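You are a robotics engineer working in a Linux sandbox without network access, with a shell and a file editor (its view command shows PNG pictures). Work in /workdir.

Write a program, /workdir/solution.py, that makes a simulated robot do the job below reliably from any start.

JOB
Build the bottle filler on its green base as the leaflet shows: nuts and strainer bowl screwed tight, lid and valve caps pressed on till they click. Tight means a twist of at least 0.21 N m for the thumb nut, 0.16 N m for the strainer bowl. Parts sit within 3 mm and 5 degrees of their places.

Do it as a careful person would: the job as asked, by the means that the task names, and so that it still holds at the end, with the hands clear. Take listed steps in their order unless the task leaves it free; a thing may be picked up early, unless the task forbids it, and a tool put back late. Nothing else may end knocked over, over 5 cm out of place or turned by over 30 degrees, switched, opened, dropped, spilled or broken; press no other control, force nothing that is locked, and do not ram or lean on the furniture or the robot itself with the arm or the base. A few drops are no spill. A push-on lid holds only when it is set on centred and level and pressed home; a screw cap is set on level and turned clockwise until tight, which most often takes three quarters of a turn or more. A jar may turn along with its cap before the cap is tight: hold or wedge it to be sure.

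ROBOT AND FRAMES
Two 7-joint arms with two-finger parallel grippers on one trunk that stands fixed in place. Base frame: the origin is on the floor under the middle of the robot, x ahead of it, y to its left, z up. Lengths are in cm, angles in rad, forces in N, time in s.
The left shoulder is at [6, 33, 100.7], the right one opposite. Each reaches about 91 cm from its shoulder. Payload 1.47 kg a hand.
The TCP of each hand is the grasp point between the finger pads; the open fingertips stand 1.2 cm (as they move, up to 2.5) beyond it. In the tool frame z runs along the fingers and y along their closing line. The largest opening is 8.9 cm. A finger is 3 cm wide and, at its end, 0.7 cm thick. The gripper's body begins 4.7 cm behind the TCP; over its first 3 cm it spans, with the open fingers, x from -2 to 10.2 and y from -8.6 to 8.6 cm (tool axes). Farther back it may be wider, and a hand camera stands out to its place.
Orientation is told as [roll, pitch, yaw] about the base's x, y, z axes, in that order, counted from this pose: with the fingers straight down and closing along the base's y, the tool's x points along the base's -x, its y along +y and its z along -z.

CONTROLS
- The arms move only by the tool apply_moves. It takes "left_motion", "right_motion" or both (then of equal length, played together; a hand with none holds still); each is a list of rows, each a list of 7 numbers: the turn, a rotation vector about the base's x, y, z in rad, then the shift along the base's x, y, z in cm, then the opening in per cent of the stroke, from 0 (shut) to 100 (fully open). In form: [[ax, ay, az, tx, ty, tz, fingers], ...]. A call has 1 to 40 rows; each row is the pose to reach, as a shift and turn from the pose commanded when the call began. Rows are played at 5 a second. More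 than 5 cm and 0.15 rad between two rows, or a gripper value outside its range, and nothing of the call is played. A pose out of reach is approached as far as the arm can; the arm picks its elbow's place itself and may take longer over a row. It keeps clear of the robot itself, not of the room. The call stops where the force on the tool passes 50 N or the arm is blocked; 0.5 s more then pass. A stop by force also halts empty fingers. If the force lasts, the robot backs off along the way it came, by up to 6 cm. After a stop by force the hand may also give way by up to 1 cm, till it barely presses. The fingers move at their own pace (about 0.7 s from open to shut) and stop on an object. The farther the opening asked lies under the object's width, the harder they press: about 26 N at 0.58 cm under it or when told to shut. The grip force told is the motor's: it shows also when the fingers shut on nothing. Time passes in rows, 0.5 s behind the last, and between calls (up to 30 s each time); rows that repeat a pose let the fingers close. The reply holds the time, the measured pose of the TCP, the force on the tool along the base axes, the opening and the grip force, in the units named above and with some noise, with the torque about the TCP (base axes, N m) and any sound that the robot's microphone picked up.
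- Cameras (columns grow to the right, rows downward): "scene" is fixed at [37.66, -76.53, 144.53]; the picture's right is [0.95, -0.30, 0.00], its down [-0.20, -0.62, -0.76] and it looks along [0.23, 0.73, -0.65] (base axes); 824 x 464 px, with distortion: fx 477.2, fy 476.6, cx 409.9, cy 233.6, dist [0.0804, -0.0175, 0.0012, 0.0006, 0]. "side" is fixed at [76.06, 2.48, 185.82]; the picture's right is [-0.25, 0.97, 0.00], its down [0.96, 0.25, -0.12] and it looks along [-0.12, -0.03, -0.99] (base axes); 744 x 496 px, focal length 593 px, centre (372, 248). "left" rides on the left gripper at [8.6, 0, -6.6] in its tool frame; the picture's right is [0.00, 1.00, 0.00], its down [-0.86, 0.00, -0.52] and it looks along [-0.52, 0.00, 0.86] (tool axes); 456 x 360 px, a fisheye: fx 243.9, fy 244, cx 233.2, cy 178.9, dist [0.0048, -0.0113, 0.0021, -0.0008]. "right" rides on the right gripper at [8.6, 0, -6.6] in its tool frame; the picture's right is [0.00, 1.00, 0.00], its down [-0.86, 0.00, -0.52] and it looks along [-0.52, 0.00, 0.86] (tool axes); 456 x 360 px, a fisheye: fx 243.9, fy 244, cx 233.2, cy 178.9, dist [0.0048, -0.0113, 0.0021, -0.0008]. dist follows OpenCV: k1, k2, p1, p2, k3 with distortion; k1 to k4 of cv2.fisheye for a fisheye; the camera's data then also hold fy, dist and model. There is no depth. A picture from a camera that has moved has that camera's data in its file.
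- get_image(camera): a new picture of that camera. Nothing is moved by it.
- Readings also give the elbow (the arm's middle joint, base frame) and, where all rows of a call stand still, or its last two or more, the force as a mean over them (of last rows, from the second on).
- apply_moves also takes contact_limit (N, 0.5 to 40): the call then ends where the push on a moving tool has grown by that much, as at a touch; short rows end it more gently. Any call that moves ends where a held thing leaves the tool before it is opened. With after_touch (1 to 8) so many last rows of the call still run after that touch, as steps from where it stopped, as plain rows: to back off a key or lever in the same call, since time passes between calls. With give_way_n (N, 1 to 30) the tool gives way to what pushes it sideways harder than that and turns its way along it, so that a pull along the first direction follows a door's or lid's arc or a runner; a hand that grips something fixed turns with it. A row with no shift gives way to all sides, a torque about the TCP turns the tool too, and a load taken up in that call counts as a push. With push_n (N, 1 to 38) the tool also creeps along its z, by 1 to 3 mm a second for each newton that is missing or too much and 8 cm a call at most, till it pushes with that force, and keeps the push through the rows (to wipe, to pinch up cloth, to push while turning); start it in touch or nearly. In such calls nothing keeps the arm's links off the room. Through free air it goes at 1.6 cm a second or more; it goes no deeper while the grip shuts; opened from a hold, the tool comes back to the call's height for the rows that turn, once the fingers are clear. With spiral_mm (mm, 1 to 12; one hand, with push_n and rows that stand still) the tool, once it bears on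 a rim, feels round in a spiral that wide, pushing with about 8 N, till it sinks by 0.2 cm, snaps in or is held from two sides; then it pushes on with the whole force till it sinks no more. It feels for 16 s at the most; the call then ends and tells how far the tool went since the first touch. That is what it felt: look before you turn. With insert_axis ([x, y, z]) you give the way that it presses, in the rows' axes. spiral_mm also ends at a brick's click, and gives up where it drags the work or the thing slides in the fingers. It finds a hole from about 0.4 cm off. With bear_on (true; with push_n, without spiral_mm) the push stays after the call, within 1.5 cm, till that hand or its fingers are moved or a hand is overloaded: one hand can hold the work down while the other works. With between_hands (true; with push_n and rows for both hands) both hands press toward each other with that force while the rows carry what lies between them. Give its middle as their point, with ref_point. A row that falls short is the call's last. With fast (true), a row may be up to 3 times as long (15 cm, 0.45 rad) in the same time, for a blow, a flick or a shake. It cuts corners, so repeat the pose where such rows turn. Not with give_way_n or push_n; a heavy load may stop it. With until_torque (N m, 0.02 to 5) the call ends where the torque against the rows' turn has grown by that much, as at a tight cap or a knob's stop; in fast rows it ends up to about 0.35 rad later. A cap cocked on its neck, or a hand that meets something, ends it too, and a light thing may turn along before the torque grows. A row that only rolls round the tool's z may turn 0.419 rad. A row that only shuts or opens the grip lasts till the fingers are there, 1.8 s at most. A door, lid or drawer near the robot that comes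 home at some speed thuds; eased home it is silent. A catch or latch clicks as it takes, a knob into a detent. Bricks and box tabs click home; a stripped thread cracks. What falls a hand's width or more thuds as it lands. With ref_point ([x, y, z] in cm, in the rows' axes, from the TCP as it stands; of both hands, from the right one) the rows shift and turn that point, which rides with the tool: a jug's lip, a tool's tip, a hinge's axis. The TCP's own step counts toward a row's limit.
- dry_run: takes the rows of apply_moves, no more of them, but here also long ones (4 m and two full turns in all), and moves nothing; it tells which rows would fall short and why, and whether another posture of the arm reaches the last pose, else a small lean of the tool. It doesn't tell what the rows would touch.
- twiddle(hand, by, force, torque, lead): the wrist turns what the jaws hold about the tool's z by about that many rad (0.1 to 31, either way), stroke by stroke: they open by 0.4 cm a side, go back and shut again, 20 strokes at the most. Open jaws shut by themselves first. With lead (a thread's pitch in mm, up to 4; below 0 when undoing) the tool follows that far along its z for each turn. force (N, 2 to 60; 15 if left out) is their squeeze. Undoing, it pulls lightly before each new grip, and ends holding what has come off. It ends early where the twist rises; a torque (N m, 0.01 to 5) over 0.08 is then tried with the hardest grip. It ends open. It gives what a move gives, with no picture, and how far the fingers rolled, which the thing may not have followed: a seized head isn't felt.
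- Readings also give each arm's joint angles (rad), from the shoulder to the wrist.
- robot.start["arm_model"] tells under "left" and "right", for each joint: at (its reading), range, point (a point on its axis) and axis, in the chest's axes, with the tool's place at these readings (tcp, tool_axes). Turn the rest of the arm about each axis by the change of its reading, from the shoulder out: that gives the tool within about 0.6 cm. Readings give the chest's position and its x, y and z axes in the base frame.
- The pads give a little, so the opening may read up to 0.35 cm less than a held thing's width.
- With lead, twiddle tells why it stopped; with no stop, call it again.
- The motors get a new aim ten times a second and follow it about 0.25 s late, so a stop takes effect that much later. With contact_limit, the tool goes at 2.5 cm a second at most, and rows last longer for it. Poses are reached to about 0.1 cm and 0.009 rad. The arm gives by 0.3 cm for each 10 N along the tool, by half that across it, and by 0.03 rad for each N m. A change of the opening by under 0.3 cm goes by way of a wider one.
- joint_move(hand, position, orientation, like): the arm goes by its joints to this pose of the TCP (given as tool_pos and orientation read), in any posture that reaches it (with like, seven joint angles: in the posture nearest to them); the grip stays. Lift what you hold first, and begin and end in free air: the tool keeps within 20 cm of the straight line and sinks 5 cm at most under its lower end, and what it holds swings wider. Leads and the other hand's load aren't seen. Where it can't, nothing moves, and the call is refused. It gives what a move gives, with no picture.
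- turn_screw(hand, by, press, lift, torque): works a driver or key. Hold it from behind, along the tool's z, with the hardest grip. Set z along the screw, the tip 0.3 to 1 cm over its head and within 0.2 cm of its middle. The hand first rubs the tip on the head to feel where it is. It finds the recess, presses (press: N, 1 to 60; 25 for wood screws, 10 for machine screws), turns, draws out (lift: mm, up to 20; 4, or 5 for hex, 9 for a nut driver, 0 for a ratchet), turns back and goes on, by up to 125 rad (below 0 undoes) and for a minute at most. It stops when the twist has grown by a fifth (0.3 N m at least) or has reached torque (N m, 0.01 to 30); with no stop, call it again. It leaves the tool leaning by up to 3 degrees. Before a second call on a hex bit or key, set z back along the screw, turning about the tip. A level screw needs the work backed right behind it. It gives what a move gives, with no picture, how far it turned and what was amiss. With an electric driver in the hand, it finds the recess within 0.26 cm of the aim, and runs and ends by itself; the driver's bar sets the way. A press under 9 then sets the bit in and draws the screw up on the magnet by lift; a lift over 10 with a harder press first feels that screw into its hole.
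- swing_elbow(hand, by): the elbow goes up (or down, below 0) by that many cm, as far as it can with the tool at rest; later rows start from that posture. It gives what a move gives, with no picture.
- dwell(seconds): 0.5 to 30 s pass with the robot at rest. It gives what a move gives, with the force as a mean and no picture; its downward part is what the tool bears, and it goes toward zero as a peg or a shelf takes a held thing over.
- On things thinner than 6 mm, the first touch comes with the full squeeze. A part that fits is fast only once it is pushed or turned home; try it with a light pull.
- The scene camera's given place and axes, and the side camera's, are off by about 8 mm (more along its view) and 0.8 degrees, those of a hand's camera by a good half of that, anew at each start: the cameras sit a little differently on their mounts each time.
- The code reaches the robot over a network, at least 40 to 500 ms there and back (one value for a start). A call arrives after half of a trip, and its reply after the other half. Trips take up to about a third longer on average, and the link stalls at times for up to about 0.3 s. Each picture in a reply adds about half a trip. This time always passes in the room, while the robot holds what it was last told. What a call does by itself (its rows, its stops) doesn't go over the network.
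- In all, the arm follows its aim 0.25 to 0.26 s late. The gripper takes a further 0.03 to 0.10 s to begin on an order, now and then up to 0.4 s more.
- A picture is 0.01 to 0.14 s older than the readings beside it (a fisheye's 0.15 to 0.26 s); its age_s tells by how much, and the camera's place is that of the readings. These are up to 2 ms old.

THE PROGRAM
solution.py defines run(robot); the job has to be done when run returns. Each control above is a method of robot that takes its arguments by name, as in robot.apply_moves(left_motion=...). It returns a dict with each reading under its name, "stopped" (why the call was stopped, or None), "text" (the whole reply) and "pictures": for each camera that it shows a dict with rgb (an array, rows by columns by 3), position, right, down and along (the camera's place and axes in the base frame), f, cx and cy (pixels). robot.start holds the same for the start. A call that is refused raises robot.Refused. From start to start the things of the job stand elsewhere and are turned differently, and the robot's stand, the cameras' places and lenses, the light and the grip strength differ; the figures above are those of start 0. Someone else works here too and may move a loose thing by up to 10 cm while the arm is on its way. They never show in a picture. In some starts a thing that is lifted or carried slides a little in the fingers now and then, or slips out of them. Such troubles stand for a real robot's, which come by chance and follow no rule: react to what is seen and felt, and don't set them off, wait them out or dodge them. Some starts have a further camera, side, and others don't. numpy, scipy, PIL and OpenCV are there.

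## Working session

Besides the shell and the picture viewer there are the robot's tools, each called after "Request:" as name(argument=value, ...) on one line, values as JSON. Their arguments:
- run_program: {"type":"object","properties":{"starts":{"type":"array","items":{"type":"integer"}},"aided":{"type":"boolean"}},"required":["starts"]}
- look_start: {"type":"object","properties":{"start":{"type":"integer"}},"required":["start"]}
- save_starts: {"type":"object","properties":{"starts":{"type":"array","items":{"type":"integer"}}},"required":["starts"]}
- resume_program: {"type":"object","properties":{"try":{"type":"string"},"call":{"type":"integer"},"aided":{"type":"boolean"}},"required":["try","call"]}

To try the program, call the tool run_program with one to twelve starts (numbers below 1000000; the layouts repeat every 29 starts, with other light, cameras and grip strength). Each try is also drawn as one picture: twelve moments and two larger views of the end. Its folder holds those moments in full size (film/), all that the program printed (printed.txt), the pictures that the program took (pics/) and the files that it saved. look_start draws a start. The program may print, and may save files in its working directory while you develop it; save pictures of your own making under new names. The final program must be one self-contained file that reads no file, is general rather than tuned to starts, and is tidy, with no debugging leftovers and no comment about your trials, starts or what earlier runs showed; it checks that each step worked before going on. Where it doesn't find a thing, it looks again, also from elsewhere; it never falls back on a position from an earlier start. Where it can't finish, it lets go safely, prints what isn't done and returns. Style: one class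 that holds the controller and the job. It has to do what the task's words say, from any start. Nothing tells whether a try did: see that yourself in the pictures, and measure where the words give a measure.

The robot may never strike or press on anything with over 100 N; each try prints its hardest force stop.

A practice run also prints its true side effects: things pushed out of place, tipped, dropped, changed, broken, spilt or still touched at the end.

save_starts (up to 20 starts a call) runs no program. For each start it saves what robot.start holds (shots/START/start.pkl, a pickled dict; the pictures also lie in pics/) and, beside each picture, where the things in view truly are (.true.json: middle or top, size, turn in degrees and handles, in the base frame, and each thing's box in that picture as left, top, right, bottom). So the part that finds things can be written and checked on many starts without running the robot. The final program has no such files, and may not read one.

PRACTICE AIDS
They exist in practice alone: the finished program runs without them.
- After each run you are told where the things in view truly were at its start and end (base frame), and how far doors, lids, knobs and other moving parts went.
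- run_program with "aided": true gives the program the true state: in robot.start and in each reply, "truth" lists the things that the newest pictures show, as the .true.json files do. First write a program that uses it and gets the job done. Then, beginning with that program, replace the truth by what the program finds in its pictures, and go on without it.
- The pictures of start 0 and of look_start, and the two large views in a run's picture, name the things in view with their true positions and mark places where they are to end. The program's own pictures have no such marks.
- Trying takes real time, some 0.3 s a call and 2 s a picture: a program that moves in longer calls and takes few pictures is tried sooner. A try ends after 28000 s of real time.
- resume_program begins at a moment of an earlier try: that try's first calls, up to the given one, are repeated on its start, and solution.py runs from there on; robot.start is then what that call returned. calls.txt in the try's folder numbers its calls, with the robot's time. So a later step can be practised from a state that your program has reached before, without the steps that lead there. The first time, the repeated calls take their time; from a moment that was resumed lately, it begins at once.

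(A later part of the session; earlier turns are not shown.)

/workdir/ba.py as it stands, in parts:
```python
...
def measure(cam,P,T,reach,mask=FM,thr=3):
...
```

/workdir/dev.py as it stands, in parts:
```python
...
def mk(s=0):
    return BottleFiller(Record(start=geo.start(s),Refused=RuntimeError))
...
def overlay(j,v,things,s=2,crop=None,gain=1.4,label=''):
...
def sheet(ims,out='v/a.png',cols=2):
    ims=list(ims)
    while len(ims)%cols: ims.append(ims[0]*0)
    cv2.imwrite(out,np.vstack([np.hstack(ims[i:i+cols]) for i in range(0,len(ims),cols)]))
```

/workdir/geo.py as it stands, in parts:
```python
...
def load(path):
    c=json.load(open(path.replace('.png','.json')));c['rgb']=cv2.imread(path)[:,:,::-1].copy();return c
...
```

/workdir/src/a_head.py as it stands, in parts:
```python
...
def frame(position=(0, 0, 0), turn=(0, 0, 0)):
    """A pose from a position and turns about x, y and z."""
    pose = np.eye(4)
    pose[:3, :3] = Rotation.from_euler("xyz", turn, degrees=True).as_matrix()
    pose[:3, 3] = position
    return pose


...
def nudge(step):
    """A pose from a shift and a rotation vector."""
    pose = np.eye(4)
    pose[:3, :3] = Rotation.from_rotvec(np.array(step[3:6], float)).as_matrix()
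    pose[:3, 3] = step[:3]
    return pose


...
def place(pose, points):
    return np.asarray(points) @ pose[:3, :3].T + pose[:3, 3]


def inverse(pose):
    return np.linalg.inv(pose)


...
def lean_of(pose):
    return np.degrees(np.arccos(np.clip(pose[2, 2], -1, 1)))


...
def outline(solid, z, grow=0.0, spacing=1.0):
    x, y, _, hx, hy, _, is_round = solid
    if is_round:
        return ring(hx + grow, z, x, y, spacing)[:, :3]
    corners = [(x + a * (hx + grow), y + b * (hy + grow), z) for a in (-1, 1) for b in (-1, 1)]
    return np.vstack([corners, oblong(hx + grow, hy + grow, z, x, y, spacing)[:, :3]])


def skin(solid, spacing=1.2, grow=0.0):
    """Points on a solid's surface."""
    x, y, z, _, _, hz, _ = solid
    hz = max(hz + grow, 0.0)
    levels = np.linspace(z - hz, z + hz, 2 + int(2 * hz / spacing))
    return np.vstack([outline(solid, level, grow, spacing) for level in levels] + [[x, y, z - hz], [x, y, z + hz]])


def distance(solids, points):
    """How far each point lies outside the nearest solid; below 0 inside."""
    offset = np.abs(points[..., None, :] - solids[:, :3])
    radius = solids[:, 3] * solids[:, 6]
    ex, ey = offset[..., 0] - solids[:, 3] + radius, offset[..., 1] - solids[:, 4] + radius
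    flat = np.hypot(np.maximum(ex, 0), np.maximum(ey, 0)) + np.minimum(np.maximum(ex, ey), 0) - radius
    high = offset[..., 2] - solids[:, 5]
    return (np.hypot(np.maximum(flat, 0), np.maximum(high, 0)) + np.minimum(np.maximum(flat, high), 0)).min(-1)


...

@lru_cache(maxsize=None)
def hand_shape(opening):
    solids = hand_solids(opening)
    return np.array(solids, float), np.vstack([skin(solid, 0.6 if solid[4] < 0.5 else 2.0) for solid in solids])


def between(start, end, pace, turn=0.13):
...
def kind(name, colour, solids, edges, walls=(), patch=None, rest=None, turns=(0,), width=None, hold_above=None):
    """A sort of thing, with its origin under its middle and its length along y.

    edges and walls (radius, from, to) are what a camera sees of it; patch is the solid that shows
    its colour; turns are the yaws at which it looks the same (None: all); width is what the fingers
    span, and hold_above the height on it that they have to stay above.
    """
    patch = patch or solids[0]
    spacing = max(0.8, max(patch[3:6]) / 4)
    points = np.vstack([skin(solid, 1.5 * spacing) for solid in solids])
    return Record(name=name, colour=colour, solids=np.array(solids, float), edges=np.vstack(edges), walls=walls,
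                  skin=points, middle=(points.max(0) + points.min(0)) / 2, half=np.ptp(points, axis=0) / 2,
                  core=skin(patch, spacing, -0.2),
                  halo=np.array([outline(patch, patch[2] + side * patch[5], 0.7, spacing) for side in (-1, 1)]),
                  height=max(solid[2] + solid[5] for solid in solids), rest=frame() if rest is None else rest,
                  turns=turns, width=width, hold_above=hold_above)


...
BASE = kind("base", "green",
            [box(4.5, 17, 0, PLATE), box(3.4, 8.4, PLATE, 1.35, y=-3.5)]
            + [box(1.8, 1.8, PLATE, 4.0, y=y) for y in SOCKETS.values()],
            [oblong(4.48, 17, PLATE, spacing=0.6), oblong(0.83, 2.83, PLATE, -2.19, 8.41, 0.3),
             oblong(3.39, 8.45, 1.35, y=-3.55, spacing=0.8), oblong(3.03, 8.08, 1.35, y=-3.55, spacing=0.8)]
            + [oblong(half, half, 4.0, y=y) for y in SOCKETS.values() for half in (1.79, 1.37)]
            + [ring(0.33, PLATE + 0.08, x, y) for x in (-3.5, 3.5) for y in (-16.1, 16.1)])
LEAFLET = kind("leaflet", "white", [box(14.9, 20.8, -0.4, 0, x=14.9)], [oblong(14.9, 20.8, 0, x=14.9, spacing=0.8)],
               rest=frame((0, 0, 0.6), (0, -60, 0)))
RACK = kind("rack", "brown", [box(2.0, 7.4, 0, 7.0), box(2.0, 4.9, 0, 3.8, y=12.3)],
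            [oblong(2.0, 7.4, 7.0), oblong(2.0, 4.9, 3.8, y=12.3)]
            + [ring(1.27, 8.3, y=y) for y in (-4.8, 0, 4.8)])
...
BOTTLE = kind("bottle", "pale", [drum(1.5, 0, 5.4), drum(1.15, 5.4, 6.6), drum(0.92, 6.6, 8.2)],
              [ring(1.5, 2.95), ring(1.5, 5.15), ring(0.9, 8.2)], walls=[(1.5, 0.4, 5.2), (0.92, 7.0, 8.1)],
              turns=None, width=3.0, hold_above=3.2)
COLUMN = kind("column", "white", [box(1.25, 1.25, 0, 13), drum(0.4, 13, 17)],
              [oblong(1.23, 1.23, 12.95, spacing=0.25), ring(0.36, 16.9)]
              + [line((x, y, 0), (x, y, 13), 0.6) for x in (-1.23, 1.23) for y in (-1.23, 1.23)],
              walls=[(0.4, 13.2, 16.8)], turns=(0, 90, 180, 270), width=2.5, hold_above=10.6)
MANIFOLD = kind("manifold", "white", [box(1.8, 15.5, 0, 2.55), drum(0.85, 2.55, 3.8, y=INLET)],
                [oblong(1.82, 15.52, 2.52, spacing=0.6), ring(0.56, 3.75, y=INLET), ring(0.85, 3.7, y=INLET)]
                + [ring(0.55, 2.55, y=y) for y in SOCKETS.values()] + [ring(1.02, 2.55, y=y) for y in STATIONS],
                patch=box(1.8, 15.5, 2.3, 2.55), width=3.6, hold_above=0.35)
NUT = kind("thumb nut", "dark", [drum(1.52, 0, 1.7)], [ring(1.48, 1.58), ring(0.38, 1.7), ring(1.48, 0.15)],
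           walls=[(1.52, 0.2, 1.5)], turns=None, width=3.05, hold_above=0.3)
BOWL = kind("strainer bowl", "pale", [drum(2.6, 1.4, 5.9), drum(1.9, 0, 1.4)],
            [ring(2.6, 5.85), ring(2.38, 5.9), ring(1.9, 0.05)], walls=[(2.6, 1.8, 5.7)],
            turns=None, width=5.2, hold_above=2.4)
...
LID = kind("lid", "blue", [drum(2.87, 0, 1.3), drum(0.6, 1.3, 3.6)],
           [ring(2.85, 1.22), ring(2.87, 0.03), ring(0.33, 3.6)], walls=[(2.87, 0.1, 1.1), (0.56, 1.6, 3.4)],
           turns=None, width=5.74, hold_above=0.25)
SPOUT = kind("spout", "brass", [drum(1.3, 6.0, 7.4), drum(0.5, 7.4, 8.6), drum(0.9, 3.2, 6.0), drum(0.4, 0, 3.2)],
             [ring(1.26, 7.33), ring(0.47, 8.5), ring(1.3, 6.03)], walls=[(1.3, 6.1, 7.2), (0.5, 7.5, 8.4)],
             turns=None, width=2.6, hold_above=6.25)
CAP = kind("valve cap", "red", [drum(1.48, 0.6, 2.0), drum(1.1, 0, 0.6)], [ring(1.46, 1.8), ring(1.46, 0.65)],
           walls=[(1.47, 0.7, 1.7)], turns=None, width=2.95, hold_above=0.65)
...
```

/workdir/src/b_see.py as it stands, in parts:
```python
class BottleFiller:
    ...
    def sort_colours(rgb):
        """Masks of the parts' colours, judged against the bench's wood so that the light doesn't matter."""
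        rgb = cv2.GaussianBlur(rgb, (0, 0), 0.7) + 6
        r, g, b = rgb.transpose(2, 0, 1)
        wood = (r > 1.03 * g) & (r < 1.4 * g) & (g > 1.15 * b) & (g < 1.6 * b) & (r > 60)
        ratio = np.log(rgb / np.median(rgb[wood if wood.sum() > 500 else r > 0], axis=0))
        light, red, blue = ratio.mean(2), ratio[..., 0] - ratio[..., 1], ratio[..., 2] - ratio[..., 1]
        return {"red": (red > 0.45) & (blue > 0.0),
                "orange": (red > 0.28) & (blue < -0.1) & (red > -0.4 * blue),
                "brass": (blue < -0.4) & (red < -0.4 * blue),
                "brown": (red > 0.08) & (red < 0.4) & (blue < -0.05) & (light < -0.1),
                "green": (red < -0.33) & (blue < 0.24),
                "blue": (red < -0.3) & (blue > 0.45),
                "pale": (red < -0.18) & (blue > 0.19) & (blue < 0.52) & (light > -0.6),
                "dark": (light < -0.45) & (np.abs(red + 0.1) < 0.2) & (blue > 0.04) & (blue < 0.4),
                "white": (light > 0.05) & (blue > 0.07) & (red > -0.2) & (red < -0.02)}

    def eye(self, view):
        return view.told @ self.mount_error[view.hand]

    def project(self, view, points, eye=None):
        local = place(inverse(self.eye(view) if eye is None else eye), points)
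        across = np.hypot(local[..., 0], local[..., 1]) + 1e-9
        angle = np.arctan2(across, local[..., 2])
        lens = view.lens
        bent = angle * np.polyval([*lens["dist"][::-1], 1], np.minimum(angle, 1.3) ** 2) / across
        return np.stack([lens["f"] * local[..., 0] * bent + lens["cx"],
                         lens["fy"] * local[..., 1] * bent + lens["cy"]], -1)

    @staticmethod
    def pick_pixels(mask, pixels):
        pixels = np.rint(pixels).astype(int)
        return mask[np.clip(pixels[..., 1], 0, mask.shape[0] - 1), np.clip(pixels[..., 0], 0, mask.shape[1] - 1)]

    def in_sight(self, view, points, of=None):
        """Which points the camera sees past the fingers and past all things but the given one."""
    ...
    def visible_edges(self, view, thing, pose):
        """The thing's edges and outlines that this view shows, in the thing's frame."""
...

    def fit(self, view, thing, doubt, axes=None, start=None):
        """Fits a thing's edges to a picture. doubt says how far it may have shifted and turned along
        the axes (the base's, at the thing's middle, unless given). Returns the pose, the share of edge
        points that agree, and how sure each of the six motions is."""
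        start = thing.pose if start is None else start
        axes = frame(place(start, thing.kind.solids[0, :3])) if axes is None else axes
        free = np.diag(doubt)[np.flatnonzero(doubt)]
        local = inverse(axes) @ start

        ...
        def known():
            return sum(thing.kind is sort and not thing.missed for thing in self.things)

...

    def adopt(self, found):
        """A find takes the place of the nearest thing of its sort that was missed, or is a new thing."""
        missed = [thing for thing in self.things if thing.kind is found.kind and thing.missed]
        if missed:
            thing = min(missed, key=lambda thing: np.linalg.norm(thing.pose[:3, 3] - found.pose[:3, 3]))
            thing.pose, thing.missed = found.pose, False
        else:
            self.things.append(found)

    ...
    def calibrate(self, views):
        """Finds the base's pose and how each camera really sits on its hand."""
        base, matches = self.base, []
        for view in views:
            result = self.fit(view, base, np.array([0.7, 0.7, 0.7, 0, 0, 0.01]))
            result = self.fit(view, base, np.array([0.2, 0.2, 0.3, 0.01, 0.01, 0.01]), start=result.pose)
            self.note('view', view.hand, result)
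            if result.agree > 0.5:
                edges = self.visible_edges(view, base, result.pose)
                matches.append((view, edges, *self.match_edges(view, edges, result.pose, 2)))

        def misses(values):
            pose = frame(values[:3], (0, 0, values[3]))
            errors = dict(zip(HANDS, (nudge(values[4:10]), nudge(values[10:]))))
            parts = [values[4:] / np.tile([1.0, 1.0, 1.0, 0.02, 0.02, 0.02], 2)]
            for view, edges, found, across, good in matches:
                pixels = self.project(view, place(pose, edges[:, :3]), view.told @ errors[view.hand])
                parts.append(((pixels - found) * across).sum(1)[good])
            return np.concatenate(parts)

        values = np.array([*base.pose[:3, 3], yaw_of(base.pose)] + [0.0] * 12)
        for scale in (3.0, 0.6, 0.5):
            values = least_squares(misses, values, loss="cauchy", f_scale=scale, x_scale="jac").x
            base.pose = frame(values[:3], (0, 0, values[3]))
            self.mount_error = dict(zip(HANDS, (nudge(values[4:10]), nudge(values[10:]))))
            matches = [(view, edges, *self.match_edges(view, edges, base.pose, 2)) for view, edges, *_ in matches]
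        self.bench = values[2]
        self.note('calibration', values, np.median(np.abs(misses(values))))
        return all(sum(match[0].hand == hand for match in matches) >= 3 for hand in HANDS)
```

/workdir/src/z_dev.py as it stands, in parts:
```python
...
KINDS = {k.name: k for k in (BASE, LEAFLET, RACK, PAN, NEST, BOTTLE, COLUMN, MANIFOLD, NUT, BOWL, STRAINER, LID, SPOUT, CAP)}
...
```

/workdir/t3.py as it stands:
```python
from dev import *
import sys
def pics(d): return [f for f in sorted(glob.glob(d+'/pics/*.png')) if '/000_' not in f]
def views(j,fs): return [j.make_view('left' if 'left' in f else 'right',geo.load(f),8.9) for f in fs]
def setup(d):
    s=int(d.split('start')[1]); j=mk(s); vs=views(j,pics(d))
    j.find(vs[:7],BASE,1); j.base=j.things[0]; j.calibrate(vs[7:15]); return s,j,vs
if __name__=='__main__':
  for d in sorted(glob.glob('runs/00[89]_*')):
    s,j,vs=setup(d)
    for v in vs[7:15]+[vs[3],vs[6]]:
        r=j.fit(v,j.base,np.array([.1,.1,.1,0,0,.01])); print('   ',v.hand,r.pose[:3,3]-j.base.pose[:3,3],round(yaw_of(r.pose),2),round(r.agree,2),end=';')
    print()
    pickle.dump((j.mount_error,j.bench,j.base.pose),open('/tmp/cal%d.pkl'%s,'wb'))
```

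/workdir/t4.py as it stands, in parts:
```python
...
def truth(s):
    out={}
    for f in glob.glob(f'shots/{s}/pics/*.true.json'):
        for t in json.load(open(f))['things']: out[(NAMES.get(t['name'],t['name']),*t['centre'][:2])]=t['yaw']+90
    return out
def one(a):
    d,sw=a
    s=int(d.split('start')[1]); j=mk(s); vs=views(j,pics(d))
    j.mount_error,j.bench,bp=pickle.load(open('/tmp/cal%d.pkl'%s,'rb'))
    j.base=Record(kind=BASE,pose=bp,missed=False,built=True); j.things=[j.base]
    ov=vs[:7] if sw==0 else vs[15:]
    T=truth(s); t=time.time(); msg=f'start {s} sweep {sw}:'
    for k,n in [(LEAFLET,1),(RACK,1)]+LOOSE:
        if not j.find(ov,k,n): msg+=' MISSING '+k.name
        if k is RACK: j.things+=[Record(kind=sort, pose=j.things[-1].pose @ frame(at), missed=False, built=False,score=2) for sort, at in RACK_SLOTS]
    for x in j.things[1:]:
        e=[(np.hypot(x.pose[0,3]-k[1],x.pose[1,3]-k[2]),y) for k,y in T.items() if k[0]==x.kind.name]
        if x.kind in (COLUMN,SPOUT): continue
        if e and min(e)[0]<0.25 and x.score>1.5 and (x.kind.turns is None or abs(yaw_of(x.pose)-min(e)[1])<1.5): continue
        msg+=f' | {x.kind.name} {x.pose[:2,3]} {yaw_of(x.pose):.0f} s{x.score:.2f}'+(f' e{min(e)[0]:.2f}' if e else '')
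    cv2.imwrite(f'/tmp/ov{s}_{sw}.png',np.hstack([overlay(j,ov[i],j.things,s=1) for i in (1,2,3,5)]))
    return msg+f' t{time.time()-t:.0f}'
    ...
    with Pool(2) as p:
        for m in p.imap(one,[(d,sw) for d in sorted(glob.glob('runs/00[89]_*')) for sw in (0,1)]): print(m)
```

```bash
cd /workdir; python3 - <<'E'
b=open('src/b_see.py').read()
i=b.index("    def fit(self, view")
k=b.index("    def adopt(self")
new='''    def fit(self, views, thing, doubt, axes=None, start=None):
        """Fits a thing's edges to pictures. doubt says how far it may have shifted and turned along
        the axes (the base's, at the thing's middle, unless given). Returns the pose and the share of
        its edge points that agree."""
        start = thing.pose if start is None else start
        axes = frame(place(start, thing.kind.solids[0, :3])) if axes is None else axes
        free = np.diag(doubt)[np.flatnonzero(doubt)]
        local = inverse(axes) @ start

        def posed(amounts):
            return axes @ nudge(amounts @ free) @ local

        def gather(measure, reach):
            parts = [measure(view, edges, posed(amounts), reach) for view, edges in seen]
            return [np.concatenate(part) for part in zip(*parts)]

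        def slopes():
            poses = [posed(amounts + step) for step in np.vstack([0 * amounts, 0.01 * np.eye(len(free))])]
            pixels = np.hstack([self.project(view, [place(pose, edges[:, :3]) for pose in poses])
                                for view, edges in seen])
            return ((pixels[1:] - pixels[0]) * across).sum(2).T / 0.01, pixels[0]

        amounts = np.zeros(len(free))
        for scale in (1.0, 0.4, 0.15):
            seen = [(view, self.visible_edges(view, thing, posed(amounts))) for view in views]
            seen = [(view, edges) for view, edges in seen if len(edges) >= 12]
            if not seen:
                return Record(pose=start, agree=0.0, count=0)
            _, across, contrast = gather(self.edge_profiles, 24)
            slope, _ = slopes()
            blur = max(0.6, scale * np.median(np.linalg.norm(slope, axis=1)) / 5)
            contrast = gaussian_filter1d(contrast / (contrast + 15), 2 * blur, axis=1)
            trials = scale * self.random.normal(size=(300 * len(free), len(free)))
            trials[0] = 0
            steps = np.clip(np.rint(48 + 2 * trials @ slope.T).astype(int), 0, 96)
            score = contrast[np.arange(len(slope)), steps].mean(1) - 0.003 * ((amounts + trials) ** 2).sum(1)
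            amounts = amounts + trials[score.argmax()]
        for reach in (3, 2, 2):
            found, across, good = gather(self.match_edges, reach)
            for _ in range(3):
                slope, pixels = slopes()
                miss = ((found - pixels) * across).sum(1)
                weight = good / (1 + (miss / 0.7) ** 2)
                normal = slope.T @ (slope * weight[:, None]) + np.eye(len(free))
                amounts = amounts + np.linalg.solve(normal, slope.T @ (weight * miss) - amounts)
        return Record(pose=posed(amounts), agree=np.mean(good & (np.abs(miss) < 1.1)), count=len(miss))

    def fit_standing(self, views, thing):
        """Fits a thing that keeps its height and its lean."""
        size = max(0.35, thing.kind.solids[0, 4] / 25)
        doubt = np.array([size, size, 0, 0, 0, 0.03 * (thing.kind.turns is not None or lean_of(thing.pose) > 45)])
        return self.fit(views, thing, doubt, start=self.fit(views, thing, doubt).pose)

    def colour_share(self, view, thing, pose):
        """How much of the thing's patch has its colour in this view; None if the view hardly shows it."""
        core = place(pose, thing.kind.core)
        shown = self.in_sight(view, core, thing)
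        if shown.mean() < 0.3:
            return None
        return self.pick_pixels(view.colours[thing.kind.colour], self.project(view, core[shown])).mean()

    # ---------------------------------------------------------------- finding by colour

    def open_pixels(self, view):
        """The pixels that show neither the fingers nor a known thing."""
        covers = [(view.fingers, view.tool)]
        covers += [(thing.kind.solids, thing.pose) for thing in self.things if not thing.missed]
        mask = view.lit.astype(np.uint8)
        for solids, pose in covers:
            for solid in solids:
                pixels = self.project(view, place(pose, hull(tuple(solid))))
                if self.pick_pixels(view.lit, pixels).any():
                    cv2.fillConvexPoly(mask, cv2.convexHull(np.rint(pixels).astype(np.int32)), 0)
        return mask > 0

    def spots(self, views, sort, rest, yaws):
        """Poses on the bench where the views show a patch of this sort's colour and size, best first."""
        step = max(0.3, sort.solids[0, 4] / 25)
        near, far, right, left = self.region
        near += 24 * (sort is LEAFLET)
        grid = np.mgrid[near:far:step, right:left:step, self.bench:self.bench + 0.5].reshape(3, -1).T
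        core, halo = place(rest, sort.core), place(rest, sort.halo)
        masks = [self.open_pixels(view) for view in views]
        masks = [(view, clear, view.colours[sort.colour] & clear) for view, clear in zip(views, masks)]
        votes = [self.pick_pixels(cv2.blur(colour.astype(np.float32), (15, 15)), self.project(view, grid + core.mean(0)))
                 for view, _, colour in masks]
        grid = grid[np.argsort(-np.sum(votes, 0))[:min(2500, (np.max(votes, 0) > 0.25).sum())]]
        if not len(grid):
            return []

        def score(at, yaw, thin=1):
            turn = frame(turn=(0, 0, yaw))
            inner, outer = at[:, None] + place(turn, core[::thin]), at[:, None, None] + place(turn, halo[:, ::thin])
            hits = total = most = 0
            for view, clear, colour in masks:
                inside, around = self.project(view, inner), self.project(view, outer)
                shown = self.pick_pixels(clear, inside).mean(1)
                weight = shown / np.linalg.norm(at - self.eye(view)[:3, 3], axis=1) ** 4
                spill = self.pick_pixels(colour, around).all(1).mean(1)
                hits = hits + weight * (self.pick_pixels(colour, inside).mean(1) - spill)
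                total, most = total + weight * shown, np.maximum(most, shown)
            return hits / (total + 1e-12) * np.minimum(1, most / (0.4 if sort is LEAFLET else 0.7))

        rough = np.array([score(grid, yaw, len(core) // 12 | 1) for yaw in yaws[::2]])
        turns, rough = np.array(yaws[::2])[rough.argmax(0)], rough.max(0)
        found = []
        while rough.max() > 0.4 and len(found) < 6:
            best = rough.argmax()
            close = np.linalg.norm(grid - grid[best], axis=1) < max(1.6 * sort.solids[0, 3], 0.5 * sort.solids[0, 4])
            at = grid[close][np.argsort(-rough[close])[:80]]
            tried = [yaw for yaw in yaws if abs(yaw - turns[best]) < 7]
            fine = np.array([score(at, yaw) for yaw in tried])
            row = fine.max(1).argmax()
            middle = at[fine[row] > fine.max() - 0.02].mean(0)
            found.append((fine.max(), frame(middle, (0, 0, tried[row])) @ rest))
            rough[close] = 0
        return sorted(found, key=lambda spot: -spot[0])

    def find(self, views, sort, count):
        """Adds things of this sort from the views until count of them are known. Says whether they are."""
        def wanted():
            return count - sum(thing.kind is sort and not thing.missed for thing in self.things)

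        yaws = (0,) if sort.turns is None else np.arange(-33, 34, 3)
        for score, pose in self.spots(views, sort, sort.rest, yaws) if wanted() > 0 else ():
            if wanted() <= 0 or score < 0.5:
                break
            thing = Record(kind=sort, pose=pose, missed=False, built=False)
            nearest = sorted(views, key=lambda view: np.linalg.norm(self.eye(view)[:2, 3] - pose[:2, 3]))[:3]
            results = []
            for turn in (0, 180) if sort is MANIFOLD else (0,):
                thing.pose = pose @ frame(turn=(0, 0, turn))
                results.append(self.fit_standing(nearest, thing))
            result = max(results, key=lambda result: result.agree)
            thing.pose, thing.score = result.pose, (score, result.agree)
            inside = place(thing.pose, np.vstack([sort.core, sort.solids[:, :3]]))
            free = all(distance(other.kind.solids, place(inverse(other.pose), inside)).min() > -0.3
                       for other in self.things if not other.missed)
            self.note("candidate", thing, score, result, free)
            if free and result.agree > 0.4 and score + result.agree > 1.1:
                self.adopt(thing)
        return wanted() <= 0

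'''
b=b[:i]+new+b[k:]
b=b.replace("self.fit(view, base,","self.fit([view], base,")
b=b.replace('''        local = place(inverse(self.eye(view) if eye is None else eye), points)
        across = np.hypot(local[..., 0], local[..., 1]) + 1e-9
        angle = np.arctan2(across, local[..., 2])
        lens = view.lens
        bent = angle * np.polyval([*lens["dist"][::-1], 1], np.minimum(angle, 1.3) ** 2) / across
        return np.stack([lens["f"] * local[..., 0] * bent + lens["cx"],
                         lens["fy"] * local[..., 1] * bent + lens["cy"]], -1)
''','''        x, y, z = np.moveaxis(place(inverse(self.eye(view) if eye is None else eye), points), -1, 0)
        across = np.sqrt(x * x + y * y) + 1e-9
        angle = np.arctan2(across, z)
        lens, square = view.lens, np.minimum(angle, 1.3) ** 2
        k1, k2, k3, k4 = lens["dist"]
        bent = angle * (1 + square * (k1 + square * (k2 + square * (k3 + square * k4)))) / across
        return np.stack([lens["f"] * x * bent + lens["cx"], lens["fy"] * y * bent + lens["cy"]], -1)
''')
open('src/b_see.py','w').write(b)
a=open('src/a_head.py').read()
a=a.replace('''def distance(solids''','''@lru_cache(maxsize=None)
def hull(solid):
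    return np.vstack([outline(solid, solid[2] + side * solid[5], 0.1, 2.0) for side in (-1, 1)])


def distance(solids''')
a=a.replace('''    return np.asarray(points) @ pose[:3, :3].T + pose[:3, 3]''','''    points = np.asarray(points)
    return (points.reshape(-1, 3) @ pose[:3, :3].T + pose[:3, 3]).reshape(points.shape)''')
open('src/a_head.py','w').write(a)
t=open('t4.py').read()
t=t.replace("score=2)","score=(1,1))").replace("min(e)[0]<0.25 and x.score>1.5","min(e)[0]<0.35 and sum(x.score)>1.35").replace("s{x.score:.2f}","s{x.score[0]:.2f},{x.score[1]:.2f}")
t=t.replace("        if x.kind in (COLUMN,SPOUT): continue\n","        if x.kind in (COLUMN,SPOUT) or (x.kind in (LID,CAP,BOWL,RACK) and sum(x.score)>1.5): continue\n")
t=t.replace("for sw in (0,1)]","for sw in (0,1)][:int(sys.argv[1])]")
open('t4.py','w').write(t)
E
sed -i 's/j.fit(v,/j.fit([v],/' t3.py
export OMP_NUM_THREADS=1 OPENBLAS_NUM_THREADS=1; time python3 t4.py 18
```

```text
start 1 sweep 0: MISSING leaflet | strainer bowl [ 56.5  -20.72] 0 s0.73,0.71 | strainer [ 57.02 -30.13] 0 s0.68,0.62 e0.11 | bottle [75.96 40.21] 0 s0.64,0.67 e0.26 | bottle [78.49 24.33] 0 s0.57,0.70 e0.19 | bottle [75.09 31.94] 0 s0.54,0.64 e0.11 t8
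start 1 sweep 1: | leaflet [86.49 24.62] -6 s0.53,0.79 | drip pan [57.8  27.82] -6 s0.86,0.69 e0.38 | strainer bowl [ 56.51 -20.75] 0 s0.76,0.73 | strainer [ 57.06 -30.2 ] 0 s0.60,0.69 e0.04 | bottle [75.19 31.89] 0 s0.54,0.66 e0.22 | bottle [78.49 24.31] 0 s0.53,0.72 e0.21 t7
start 0 sweep 0: | leaflet [85.21 26.55] 7 s0.65,0.86 | rack [ 73.15 -37.29] -1 s0.82,0.54 | strainer bowl [ 54.69 -20.19] 0 s0.60,0.69 | strainer [ 56.32 -32.54] 0 s0.66,0.60 e0.04 | bottle [74.29 22.83] 0 s0.58,0.69 e0.22 | bottle [72.62 30.63] 0 s0.55,0.68 e0.28 t8
start 0 sweep 1: MISSING leaflet | rack [ 73.11 -37.21] -1 s0.89,0.55 | strainer bowl [ 54.7 -20.1] 0 s0.63,0.68 | strainer [ 56.32 -32.51] 0 s0.62,0.63 e0.02 | bottle [74.38 22.88] 0 s0.57,0.70 e0.14 | bottle [72.63 30.68] 0 s0.51,0.67 e0.28 t8
start 12 sweep 0: MISSING leaflet | strainer bowl [ 59.59 -18.72] 0 s0.71,0.72 t9
start 12 sweep 1: MISSING leaflet | strainer bowl [ 59.57 -18.69] 0 s0.72,0.72 | bottle [79.61 33.57] 0 s0.63,0.70 e0.11 t8
start 19 sweep 0: | leaflet [86.96 19.06] 4 s0.64,0.65 | rack [ 72.96 -37.44] -0 s0.71,0.73 | strainer bowl [ 54.72 -17.2 ] 0 s0.69,0.77 | strainer [ 56.67 -29.9 ] 0 s0.56,0.68 e0.03 t8
start 19 sweep 1: | leaflet [86.38 26.2 ] 5 s0.63,0.85 | strainer bowl [ 54.76 -17.16] 0 s0.72,0.64 | strainer [ 56.7  -29.89] 0 s0.57,0.70 e0.01 t8
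start 20 sweep 0: | leaflet [95.78 50.2 ] -18 s0.51,0.64 | rack [ 72.93 -37.42] 0 s0.80,0.68 | strainer bowl [ 57.8  -22.99] 0 s0.72,0.76 t7
start 20 sweep 1: | leaflet [83.02 27.87] 0 s0.54,0.79 | strainer bowl [ 57.79 -23.  ] 0 s0.70,0.74 t7
start 22 sweep 0: MISSING leaflet | rack [ 73.02 -37.32] -1 s0.83,0.55 | strainer bowl [ 56.55 -21.51] 0 s0.63,0.68 t7
start 22 sweep 1: | leaflet [83.22 44.91] 4 s0.69,0.75 | rack [ 72.94 -37.4 ] 0 s0.86,0.59 | strainer bowl [ 56.56 -21.53] 0 s0.65,0.69 | strainer [ 59.28 -31.09] 0 s0.69,0.59 e0.02 t8
start 3 sweep 0: MISSING leaflet | strainer bowl [ 54.3  -24.59] 0 s0.68,0.77 t7
start 3 sweep 1: | leaflet [82.37 31.21] -0 s0.55,0.62 | drip pan [56.87 33.53] -0 s0.91,0.69 e0.36 | strainer bowl [ 54.38 -24.55] 0 s0.65,0.78 t8
start 6 sweep 0: MISSING bottle | leaflet [87.6  11.95] 6 s0.63,0.54 | drip pan [56.66 28.89] 1 s0.88,0.70 e0.39 | strainer bowl [ 58.26 -23.96] 0 s0.61,0.78 | strainer [ 56.79 -33.  ] 0 s0.59,0.69 e0.13 | bottle [78.8  38.19] 0 s0.52,0.82 e0.30 t7
start 6 sweep 1: MISSING leaflet MISSING strainer MISSING bottle | drip pan [56.76 28.95] 0 s0.89,0.67 e0.50 | strainer bowl [ 58.21 -23.96] 0 s0.60,0.74 | bottle [78.77 38.11] 0 s0.57,0.74 e0.28 t6
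start 9 sweep 0: MISSING leaflet t7
start 9 sweep 1: | leaflet [88.02 40.1 ] -1 s0.59,0.69 | strainer bowl [ 55.89 -24.41] 0 s0.79,0.70 t6
real	1m14.606s
user	2m25.186s
sys	0m1.574s
```

```bash
cd /workdir; cat > t5.py <<'E'
from t3 import *
COL={'red':(0,0,255),'orange':(0,128,255),'brass':(0,220,220),'brown':(30,60,110),'green':(0,150,0),'blue':(255,0,0),'pale':(255,220,120),'dark':(120,0,120),'white':(255,255,255)}
def cmap(v):
    im=np.full(v.lit.shape+(3,),60,np.uint8)
    for k,c in COL.items():
        if k in v.colours: im[v.colours[k]]=c
    return im
if __name__=='__main__':
  ims=[]
  for s,idx in ((6,(1,5)),(12,(1,2)),(0,(16,20)),(1,(1,5))):
    d=glob.glob(f'runs/00[89]_start{s}')[0]; j=mk(s); fs=pics(d)
    for v in views(j,[fs[i] for i in idx]): ims+=[overlay(j,v,[],s=1,gain=1.2,label=str(s)),cmap(v)]
  sheet(ims,cols=4)
E
python3 t5.py
```

```text
(no output)
```

View /workdir/v/a.png

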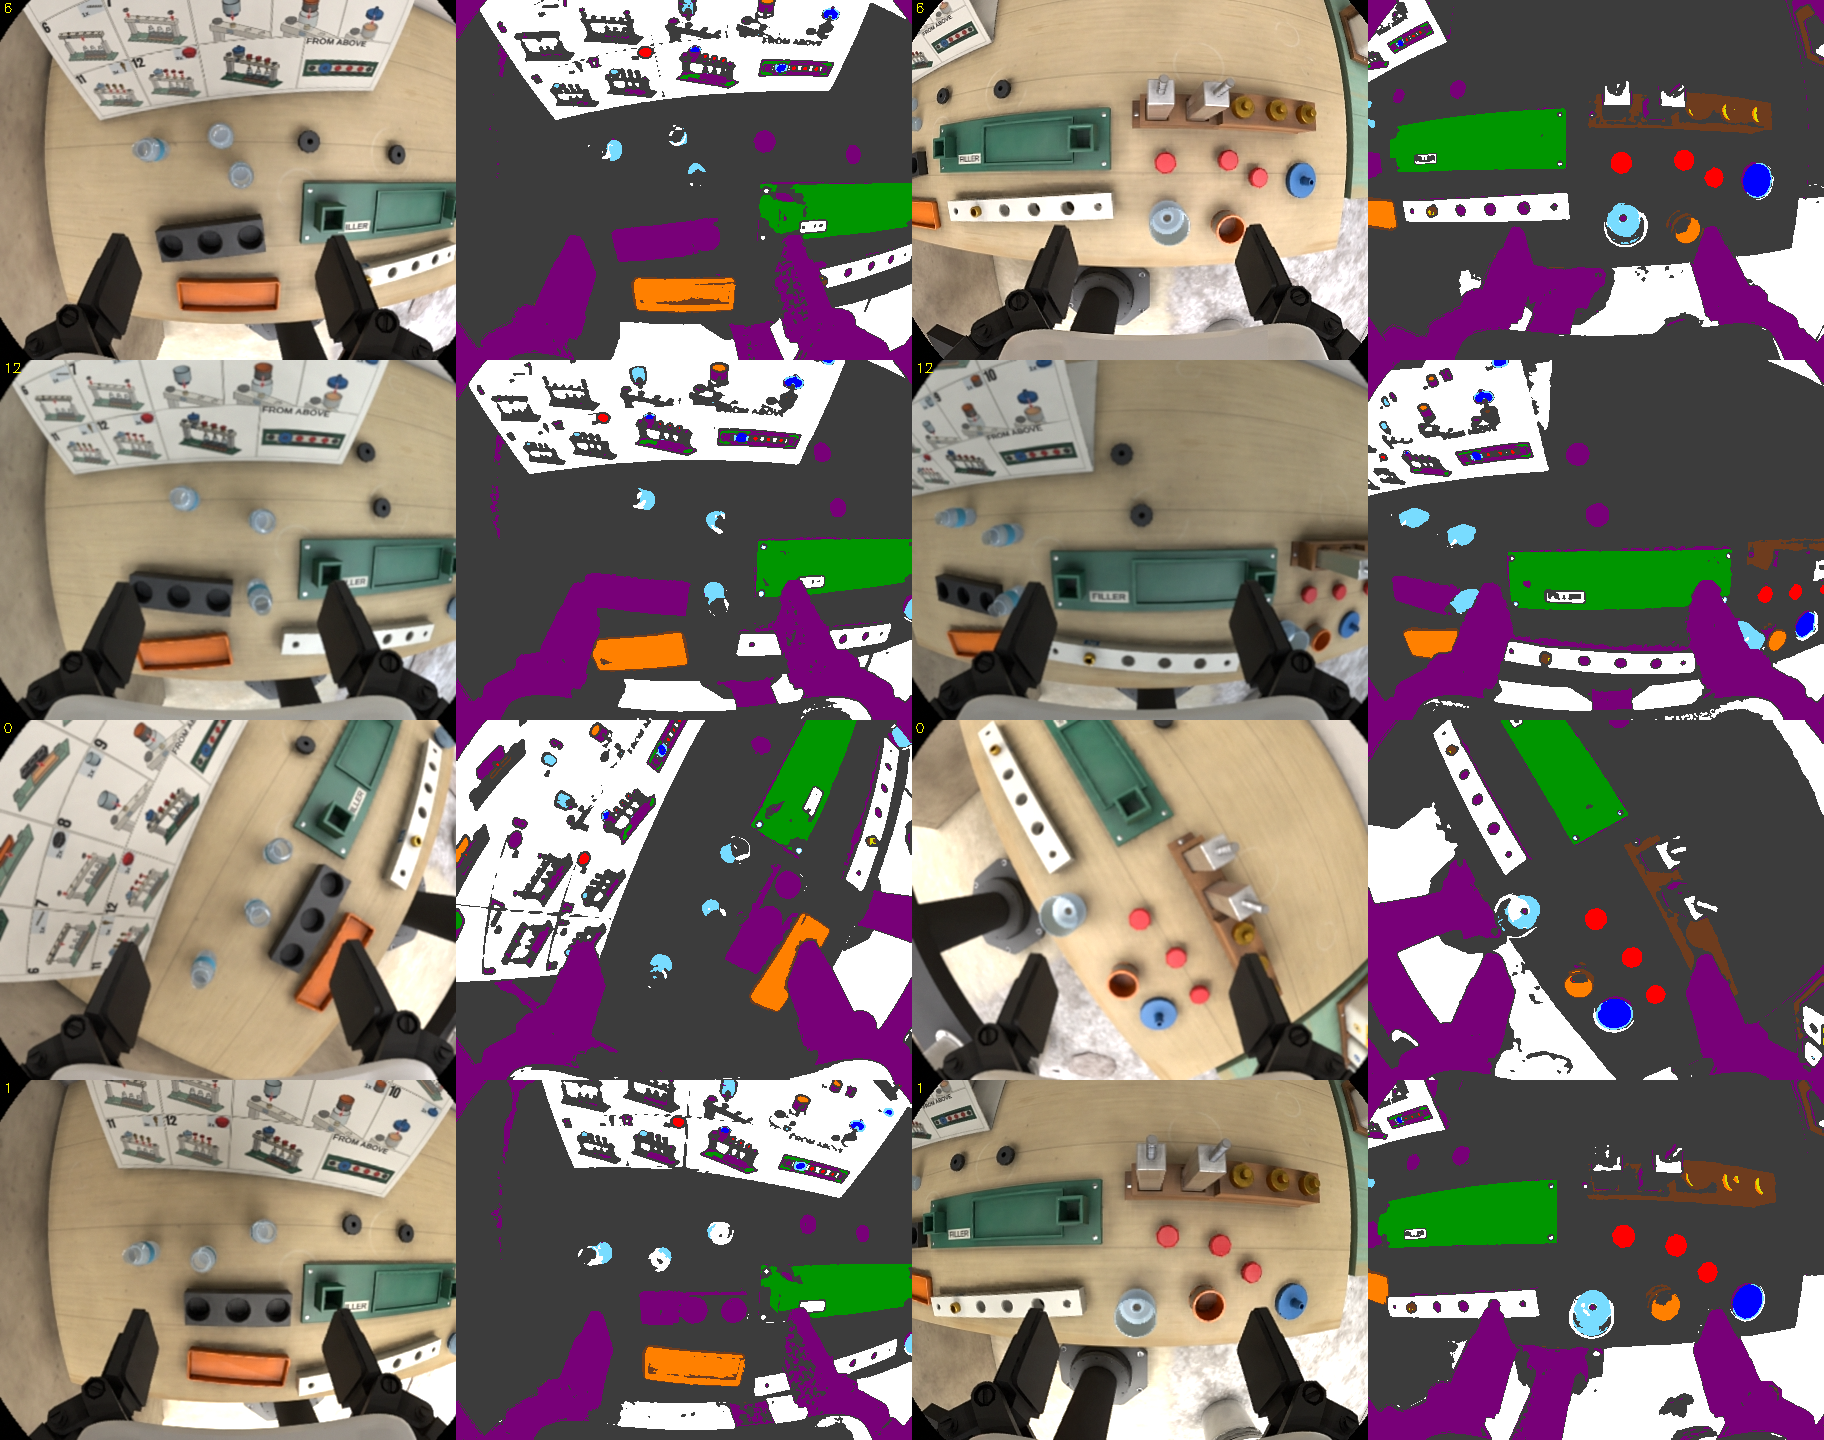

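```bash
cd /workdir; cat > t6.py <<'E'
from t4 import *
def ratios(rgb):
    rgb = cv2.GaussianBlur(np.asarray(rgb,np.float32), (0, 0), 0.7) + 6
    r, g, b = rgb.transpose(2, 0, 1)
    wood = (r > 1.03 * g) & (r < 1.4 * g) & (g > 1.15 * b) & (g < 1.6 * b) & (r > 60)
    ratio = np.log(rgb / np.median(rgb[wood if wood.sum() > 500 else r > 0], axis=0))
    return np.dstack([ratio.mean(2), ratio[..., 0] - ratio[..., 1], ratio[..., 2] - ratio[..., 1]])
D={}
for d in sorted(glob.glob('runs/00[89]_*')):
    s=int(d.split('start')[1]); j=mk(s); vs=views(j,pics(d))
    j.mount_error,j.bench,bp=pickle.load(open('/tmp/cal%d.pkl'%s,'rb'))
    j.things=[Record(kind=BASE,pose=bp,missed=False)]+[Record(kind=KINDS[k[0]],pose=frame((k[1],k[2],{'column':74.6,'spout':75}.get(k[0],74)),(0,0,y)),missed=False) for k,y in truth(s).items() if k[0] in KINDS]
    for v in vs:
        R=ratios(v.lens['rgb'])
        for t in j.things:
            p=place(t.pose,t.kind.core); p=p[j.in_sight(v,p,t)]
            D.setdefault(t.kind.name,[]).append(j.pick_pixels(R,j.project(v,p)))
            if t.kind in (BOTTLE,NUT):
                p=place(t.pose,t.kind.halo[0]); p=p[j.in_sight(v,p)]
                D.setdefault('wood',[]).append(j.pick_pixels(R,j.project(v,p)))
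for k,v in D.items():
    v=np.vstack(v); print('%-12s'%k,*[n+str(np.percentile(v[:,i],[3,15,50,85,97])) for i,n in enumerate('LRB')])
E
python3 t6.py
```

```text
base         L[-1.04 -0.72 -0.54 -0.3  -0.16] R[-0.63 -0.53 -0.4  -0.3  -0.2 ] B[-0.02  0.02  0.06  0.12  0.15]
drip pan     L[-1.47 -1.13 -0.58 -0.27 -0.06] R[0.12 0.28 0.46 0.62 0.79] B[-1.11 -0.79 -0.44 -0.19 -0.06]
bottle nest  L[-2.14 -1.37 -0.96 -0.63 -0.38] R[-0.14 -0.12 -0.08 -0.01  0.02] B[-0.02  0.05  0.18  0.23  0.25]
bottle       L[-0.5  -0.3  -0.13  0.01  0.15] R[-0.76 -0.56 -0.2  -0.14 -0.07] B[0.11 0.2  0.26 0.35 0.41]
wood         L[-0.4  -0.28 -0.13 -0.    0.08] R[-0.07 -0.01 -0.    0.01  0.02] B[-0.03 -0.02  0.    0.02  0.09]
column       L[-1.07 -0.74 -0.38 -0.07  0.25] R[-0.12 -0.09  0.03  0.18  0.25] B[-0.25 -0.09  0.03  0.17  0.23]
manifold     L[-0.08  0.17  0.39  0.49  0.57] R[-0.11 -0.11 -0.1  -0.08 -0.06] B[0.1  0.16 0.18 0.2  0.2 ]
spout        L[-1.48 -1.1  -0.79 -0.6  -0.37] R[0.09 0.16 0.18 0.28 0.42] B[-1.34 -0.96 -0.76 -0.54 -0.24]
strainer     L[-1.44 -0.71 -0.29 -0.04  0.11] R[-0.11  0.25  0.37  0.52  0.83] B[-1.04 -0.43 -0.19 -0.06  0.24]
thumb nut    L[-1.83 -1.19 -0.95 -0.7  -0.42] R[-0.14 -0.12 -0.08 -0.02  0.01] B[0.   0.05 0.17 0.23 0.25]
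valve cap    L[-1.23 -0.9  -0.51 -0.22 -0.05] R[0.33 0.6  0.87 1.09 1.19] B[-0.02  0.07  0.21  0.29  0.33]
```

```bash
cd /workdir; python3 - <<'E'
b=open('src/b_see.py').read()
i=b.index('        return {"red":'); k=b.index("    def eye(self")
b=b[:i]+'''        white = (light > 0.02) & (blue > 0.07) & (red > -0.2) & (red < -0.02)
        return {"red": (red > 0.4) & (blue > 0.0),
                "orange": (red > 0.24) & (blue < -0.02) & (red > -0.45 * blue),
                "brass": (blue < -0.35) & (red < -0.45 * blue),
                "brown": (red > 0.08) & (red < 0.4) & (blue < -0.05) & (light < -0.1),
                "green": (red < -0.24) & (blue < 0.18),
                "blue": (red < -0.3) & (blue > 0.45),
                "pale": (red < -0.13) & (blue > 0.17) & (blue < 0.52) & (light > -0.6),
                "dark": (light < -0.33) & (np.abs(red + 0.08) < 0.14) & ((blue > 0.05) | (light < -1.1)),
                "white": white,
                "paper": cv2.morphologyEx(white.astype(np.uint8), cv2.MORPH_CLOSE, np.ones((15, 15))) > 0}

'''+b[k:]
b=b.replace("if wanted() <= 0 or score < 0.5:","if wanted() <= 0 or score < 0.45:")
b=b.replace("[:min(2500, (np.max(votes, 0) > 0.25).sum())]]","[:min(4000, (np.max(votes, 0) > 0.25).sum())]]")
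b=b.replace('''        masks = [self.open_pixels(view) for view in views]
''','''        masks = [self.open_pixels(view) for view in views]
''')
b=b.replace("self.project(view, grid + core.mean(0)))","self.project(view, grid + middle))")
b=b.replace("        masks = [self.open_pixels(view)","        middle = core[core[:, 2] < core[:, 2].min() + 9].mean(0)\n        masks = [self.open_pixels(view)")
b=b.replace('''            middle = at[fine[row] > fine.max() - 0.02].mean(0)
            found.append((fine.max(), frame(middle, (0, 0, tried[row])) @ rest))''','''            found.append((fine.max(), frame(at[fine[row] > fine.max() - 0.02].mean(0), (0, 0, tried[row])) @ rest))''')
open('src/b_see.py','w').write(b)
a=open('src/a_head.py').read()
a=a.replace('''    spacing = max(0.8, max(patch[3:6]) / 4)
''','''    spacing, slack = max(0.8, max(patch[3:6]) / 6), max(0.2, patch[3] / 12)
''')
a=a.replace("core=skin(patch, spacing, -0.2),","core=skin(patch, spacing, -slack),")
a=a.replace("halo=np.array([outline(patch, patch[2] + side * patch[5], 0.7, spacing) for side in (-1, 1)]),","halo=np.array([outline(patch, patch[2] + side * patch[5], slack + 0.5, spacing) for side in (-1, 1)]),")
a=a.replace('kind("leaflet", "white"','kind("leaflet", "paper"')
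open('src/a_head.py','w').write(a)
E
export OMP_NUM_THREADS=1 OPENBLAS_NUM_THREADS=1; time python3 t4.py 18
```

```text
start 1 sweep 0: | leaflet [86.48 24.71] -6 s1.00,0.74 t8
start 1 sweep 1: | leaflet [86.48 24.62] -6 s1.00,0.81 | drip pan [57.8  27.82] -6 s0.97,0.69 e0.38 t8
start 0 sweep 0: | leaflet [85.21 26.54] 7 s1.00,0.86 | rack [ 73.15 -37.29] -1 s0.83,0.53 t9
start 0 sweep 1: | leaflet [85.26 26.44] 7 s0.97,0.81 | rack [ 73.12 -37.22] -1 s0.91,0.54 t9
start 12 sweep 0: | leaflet [84.85 32.23] 1 s0.99,0.92 | drip pan [56.07 36.21] 9 s0.99,0.77 e0.35 t8
start 12 sweep 1: | leaflet [84.82 32.17] 1 s0.86,0.78 t8
start 19 sweep 0: | leaflet [86.39 26.42] 4 s1.00,0.92 t8
start 19 sweep 1: | leaflet [86.38 26.25] 5 s1.00,0.81 t7
start 20 sweep 0: | leaflet [83.02 27.91] 0 s0.99,0.96 t9
start 20 sweep 1: | leaflet [83.02 27.87] 0 s0.98,0.80 t8
start 22 sweep 0: | leaflet [83.76 36.19] 4 s0.99,0.95 | rack [ 73.02 -37.32] -1 s0.84,0.55 t9
start 22 sweep 1: | leaflet [83.81 36.04] 4 s0.90,0.82 | rack [ 72.94 -37.4 ] 0 s0.86,0.60 t8
start 3 sweep 0: | leaflet [82.41 34.89] -0 s1.00,0.83 t10
start 3 sweep 1: | leaflet [82.41 34.82] -0 s0.96,0.78 | drip pan [56.87 33.53] -0 s0.97,0.69 e0.36 t9
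start 6 sweep 0: | leaflet [85.85 27.13] 6 s1.00,0.73 | rack [ 72.95 -37.41] -1 s0.82,0.68 | drip pan [56.66 28.89] 1 s0.97,0.70 e0.39 t10
start 6 sweep 1: | leaflet [85.82 26.9 ] 7 s0.98,0.72 | drip pan [56.76 28.95] 0 s0.97,0.67 e0.50 t10
start 9 sweep 0: | leaflet [87.84 34.15] -1 s1.00,0.94 t9
start 9 sweep 1: | leaflet [87.85 34.17] -1 s0.99,0.87 t10
real	1m26.437s
user	2m47.317s
sys	0m2.025s
```

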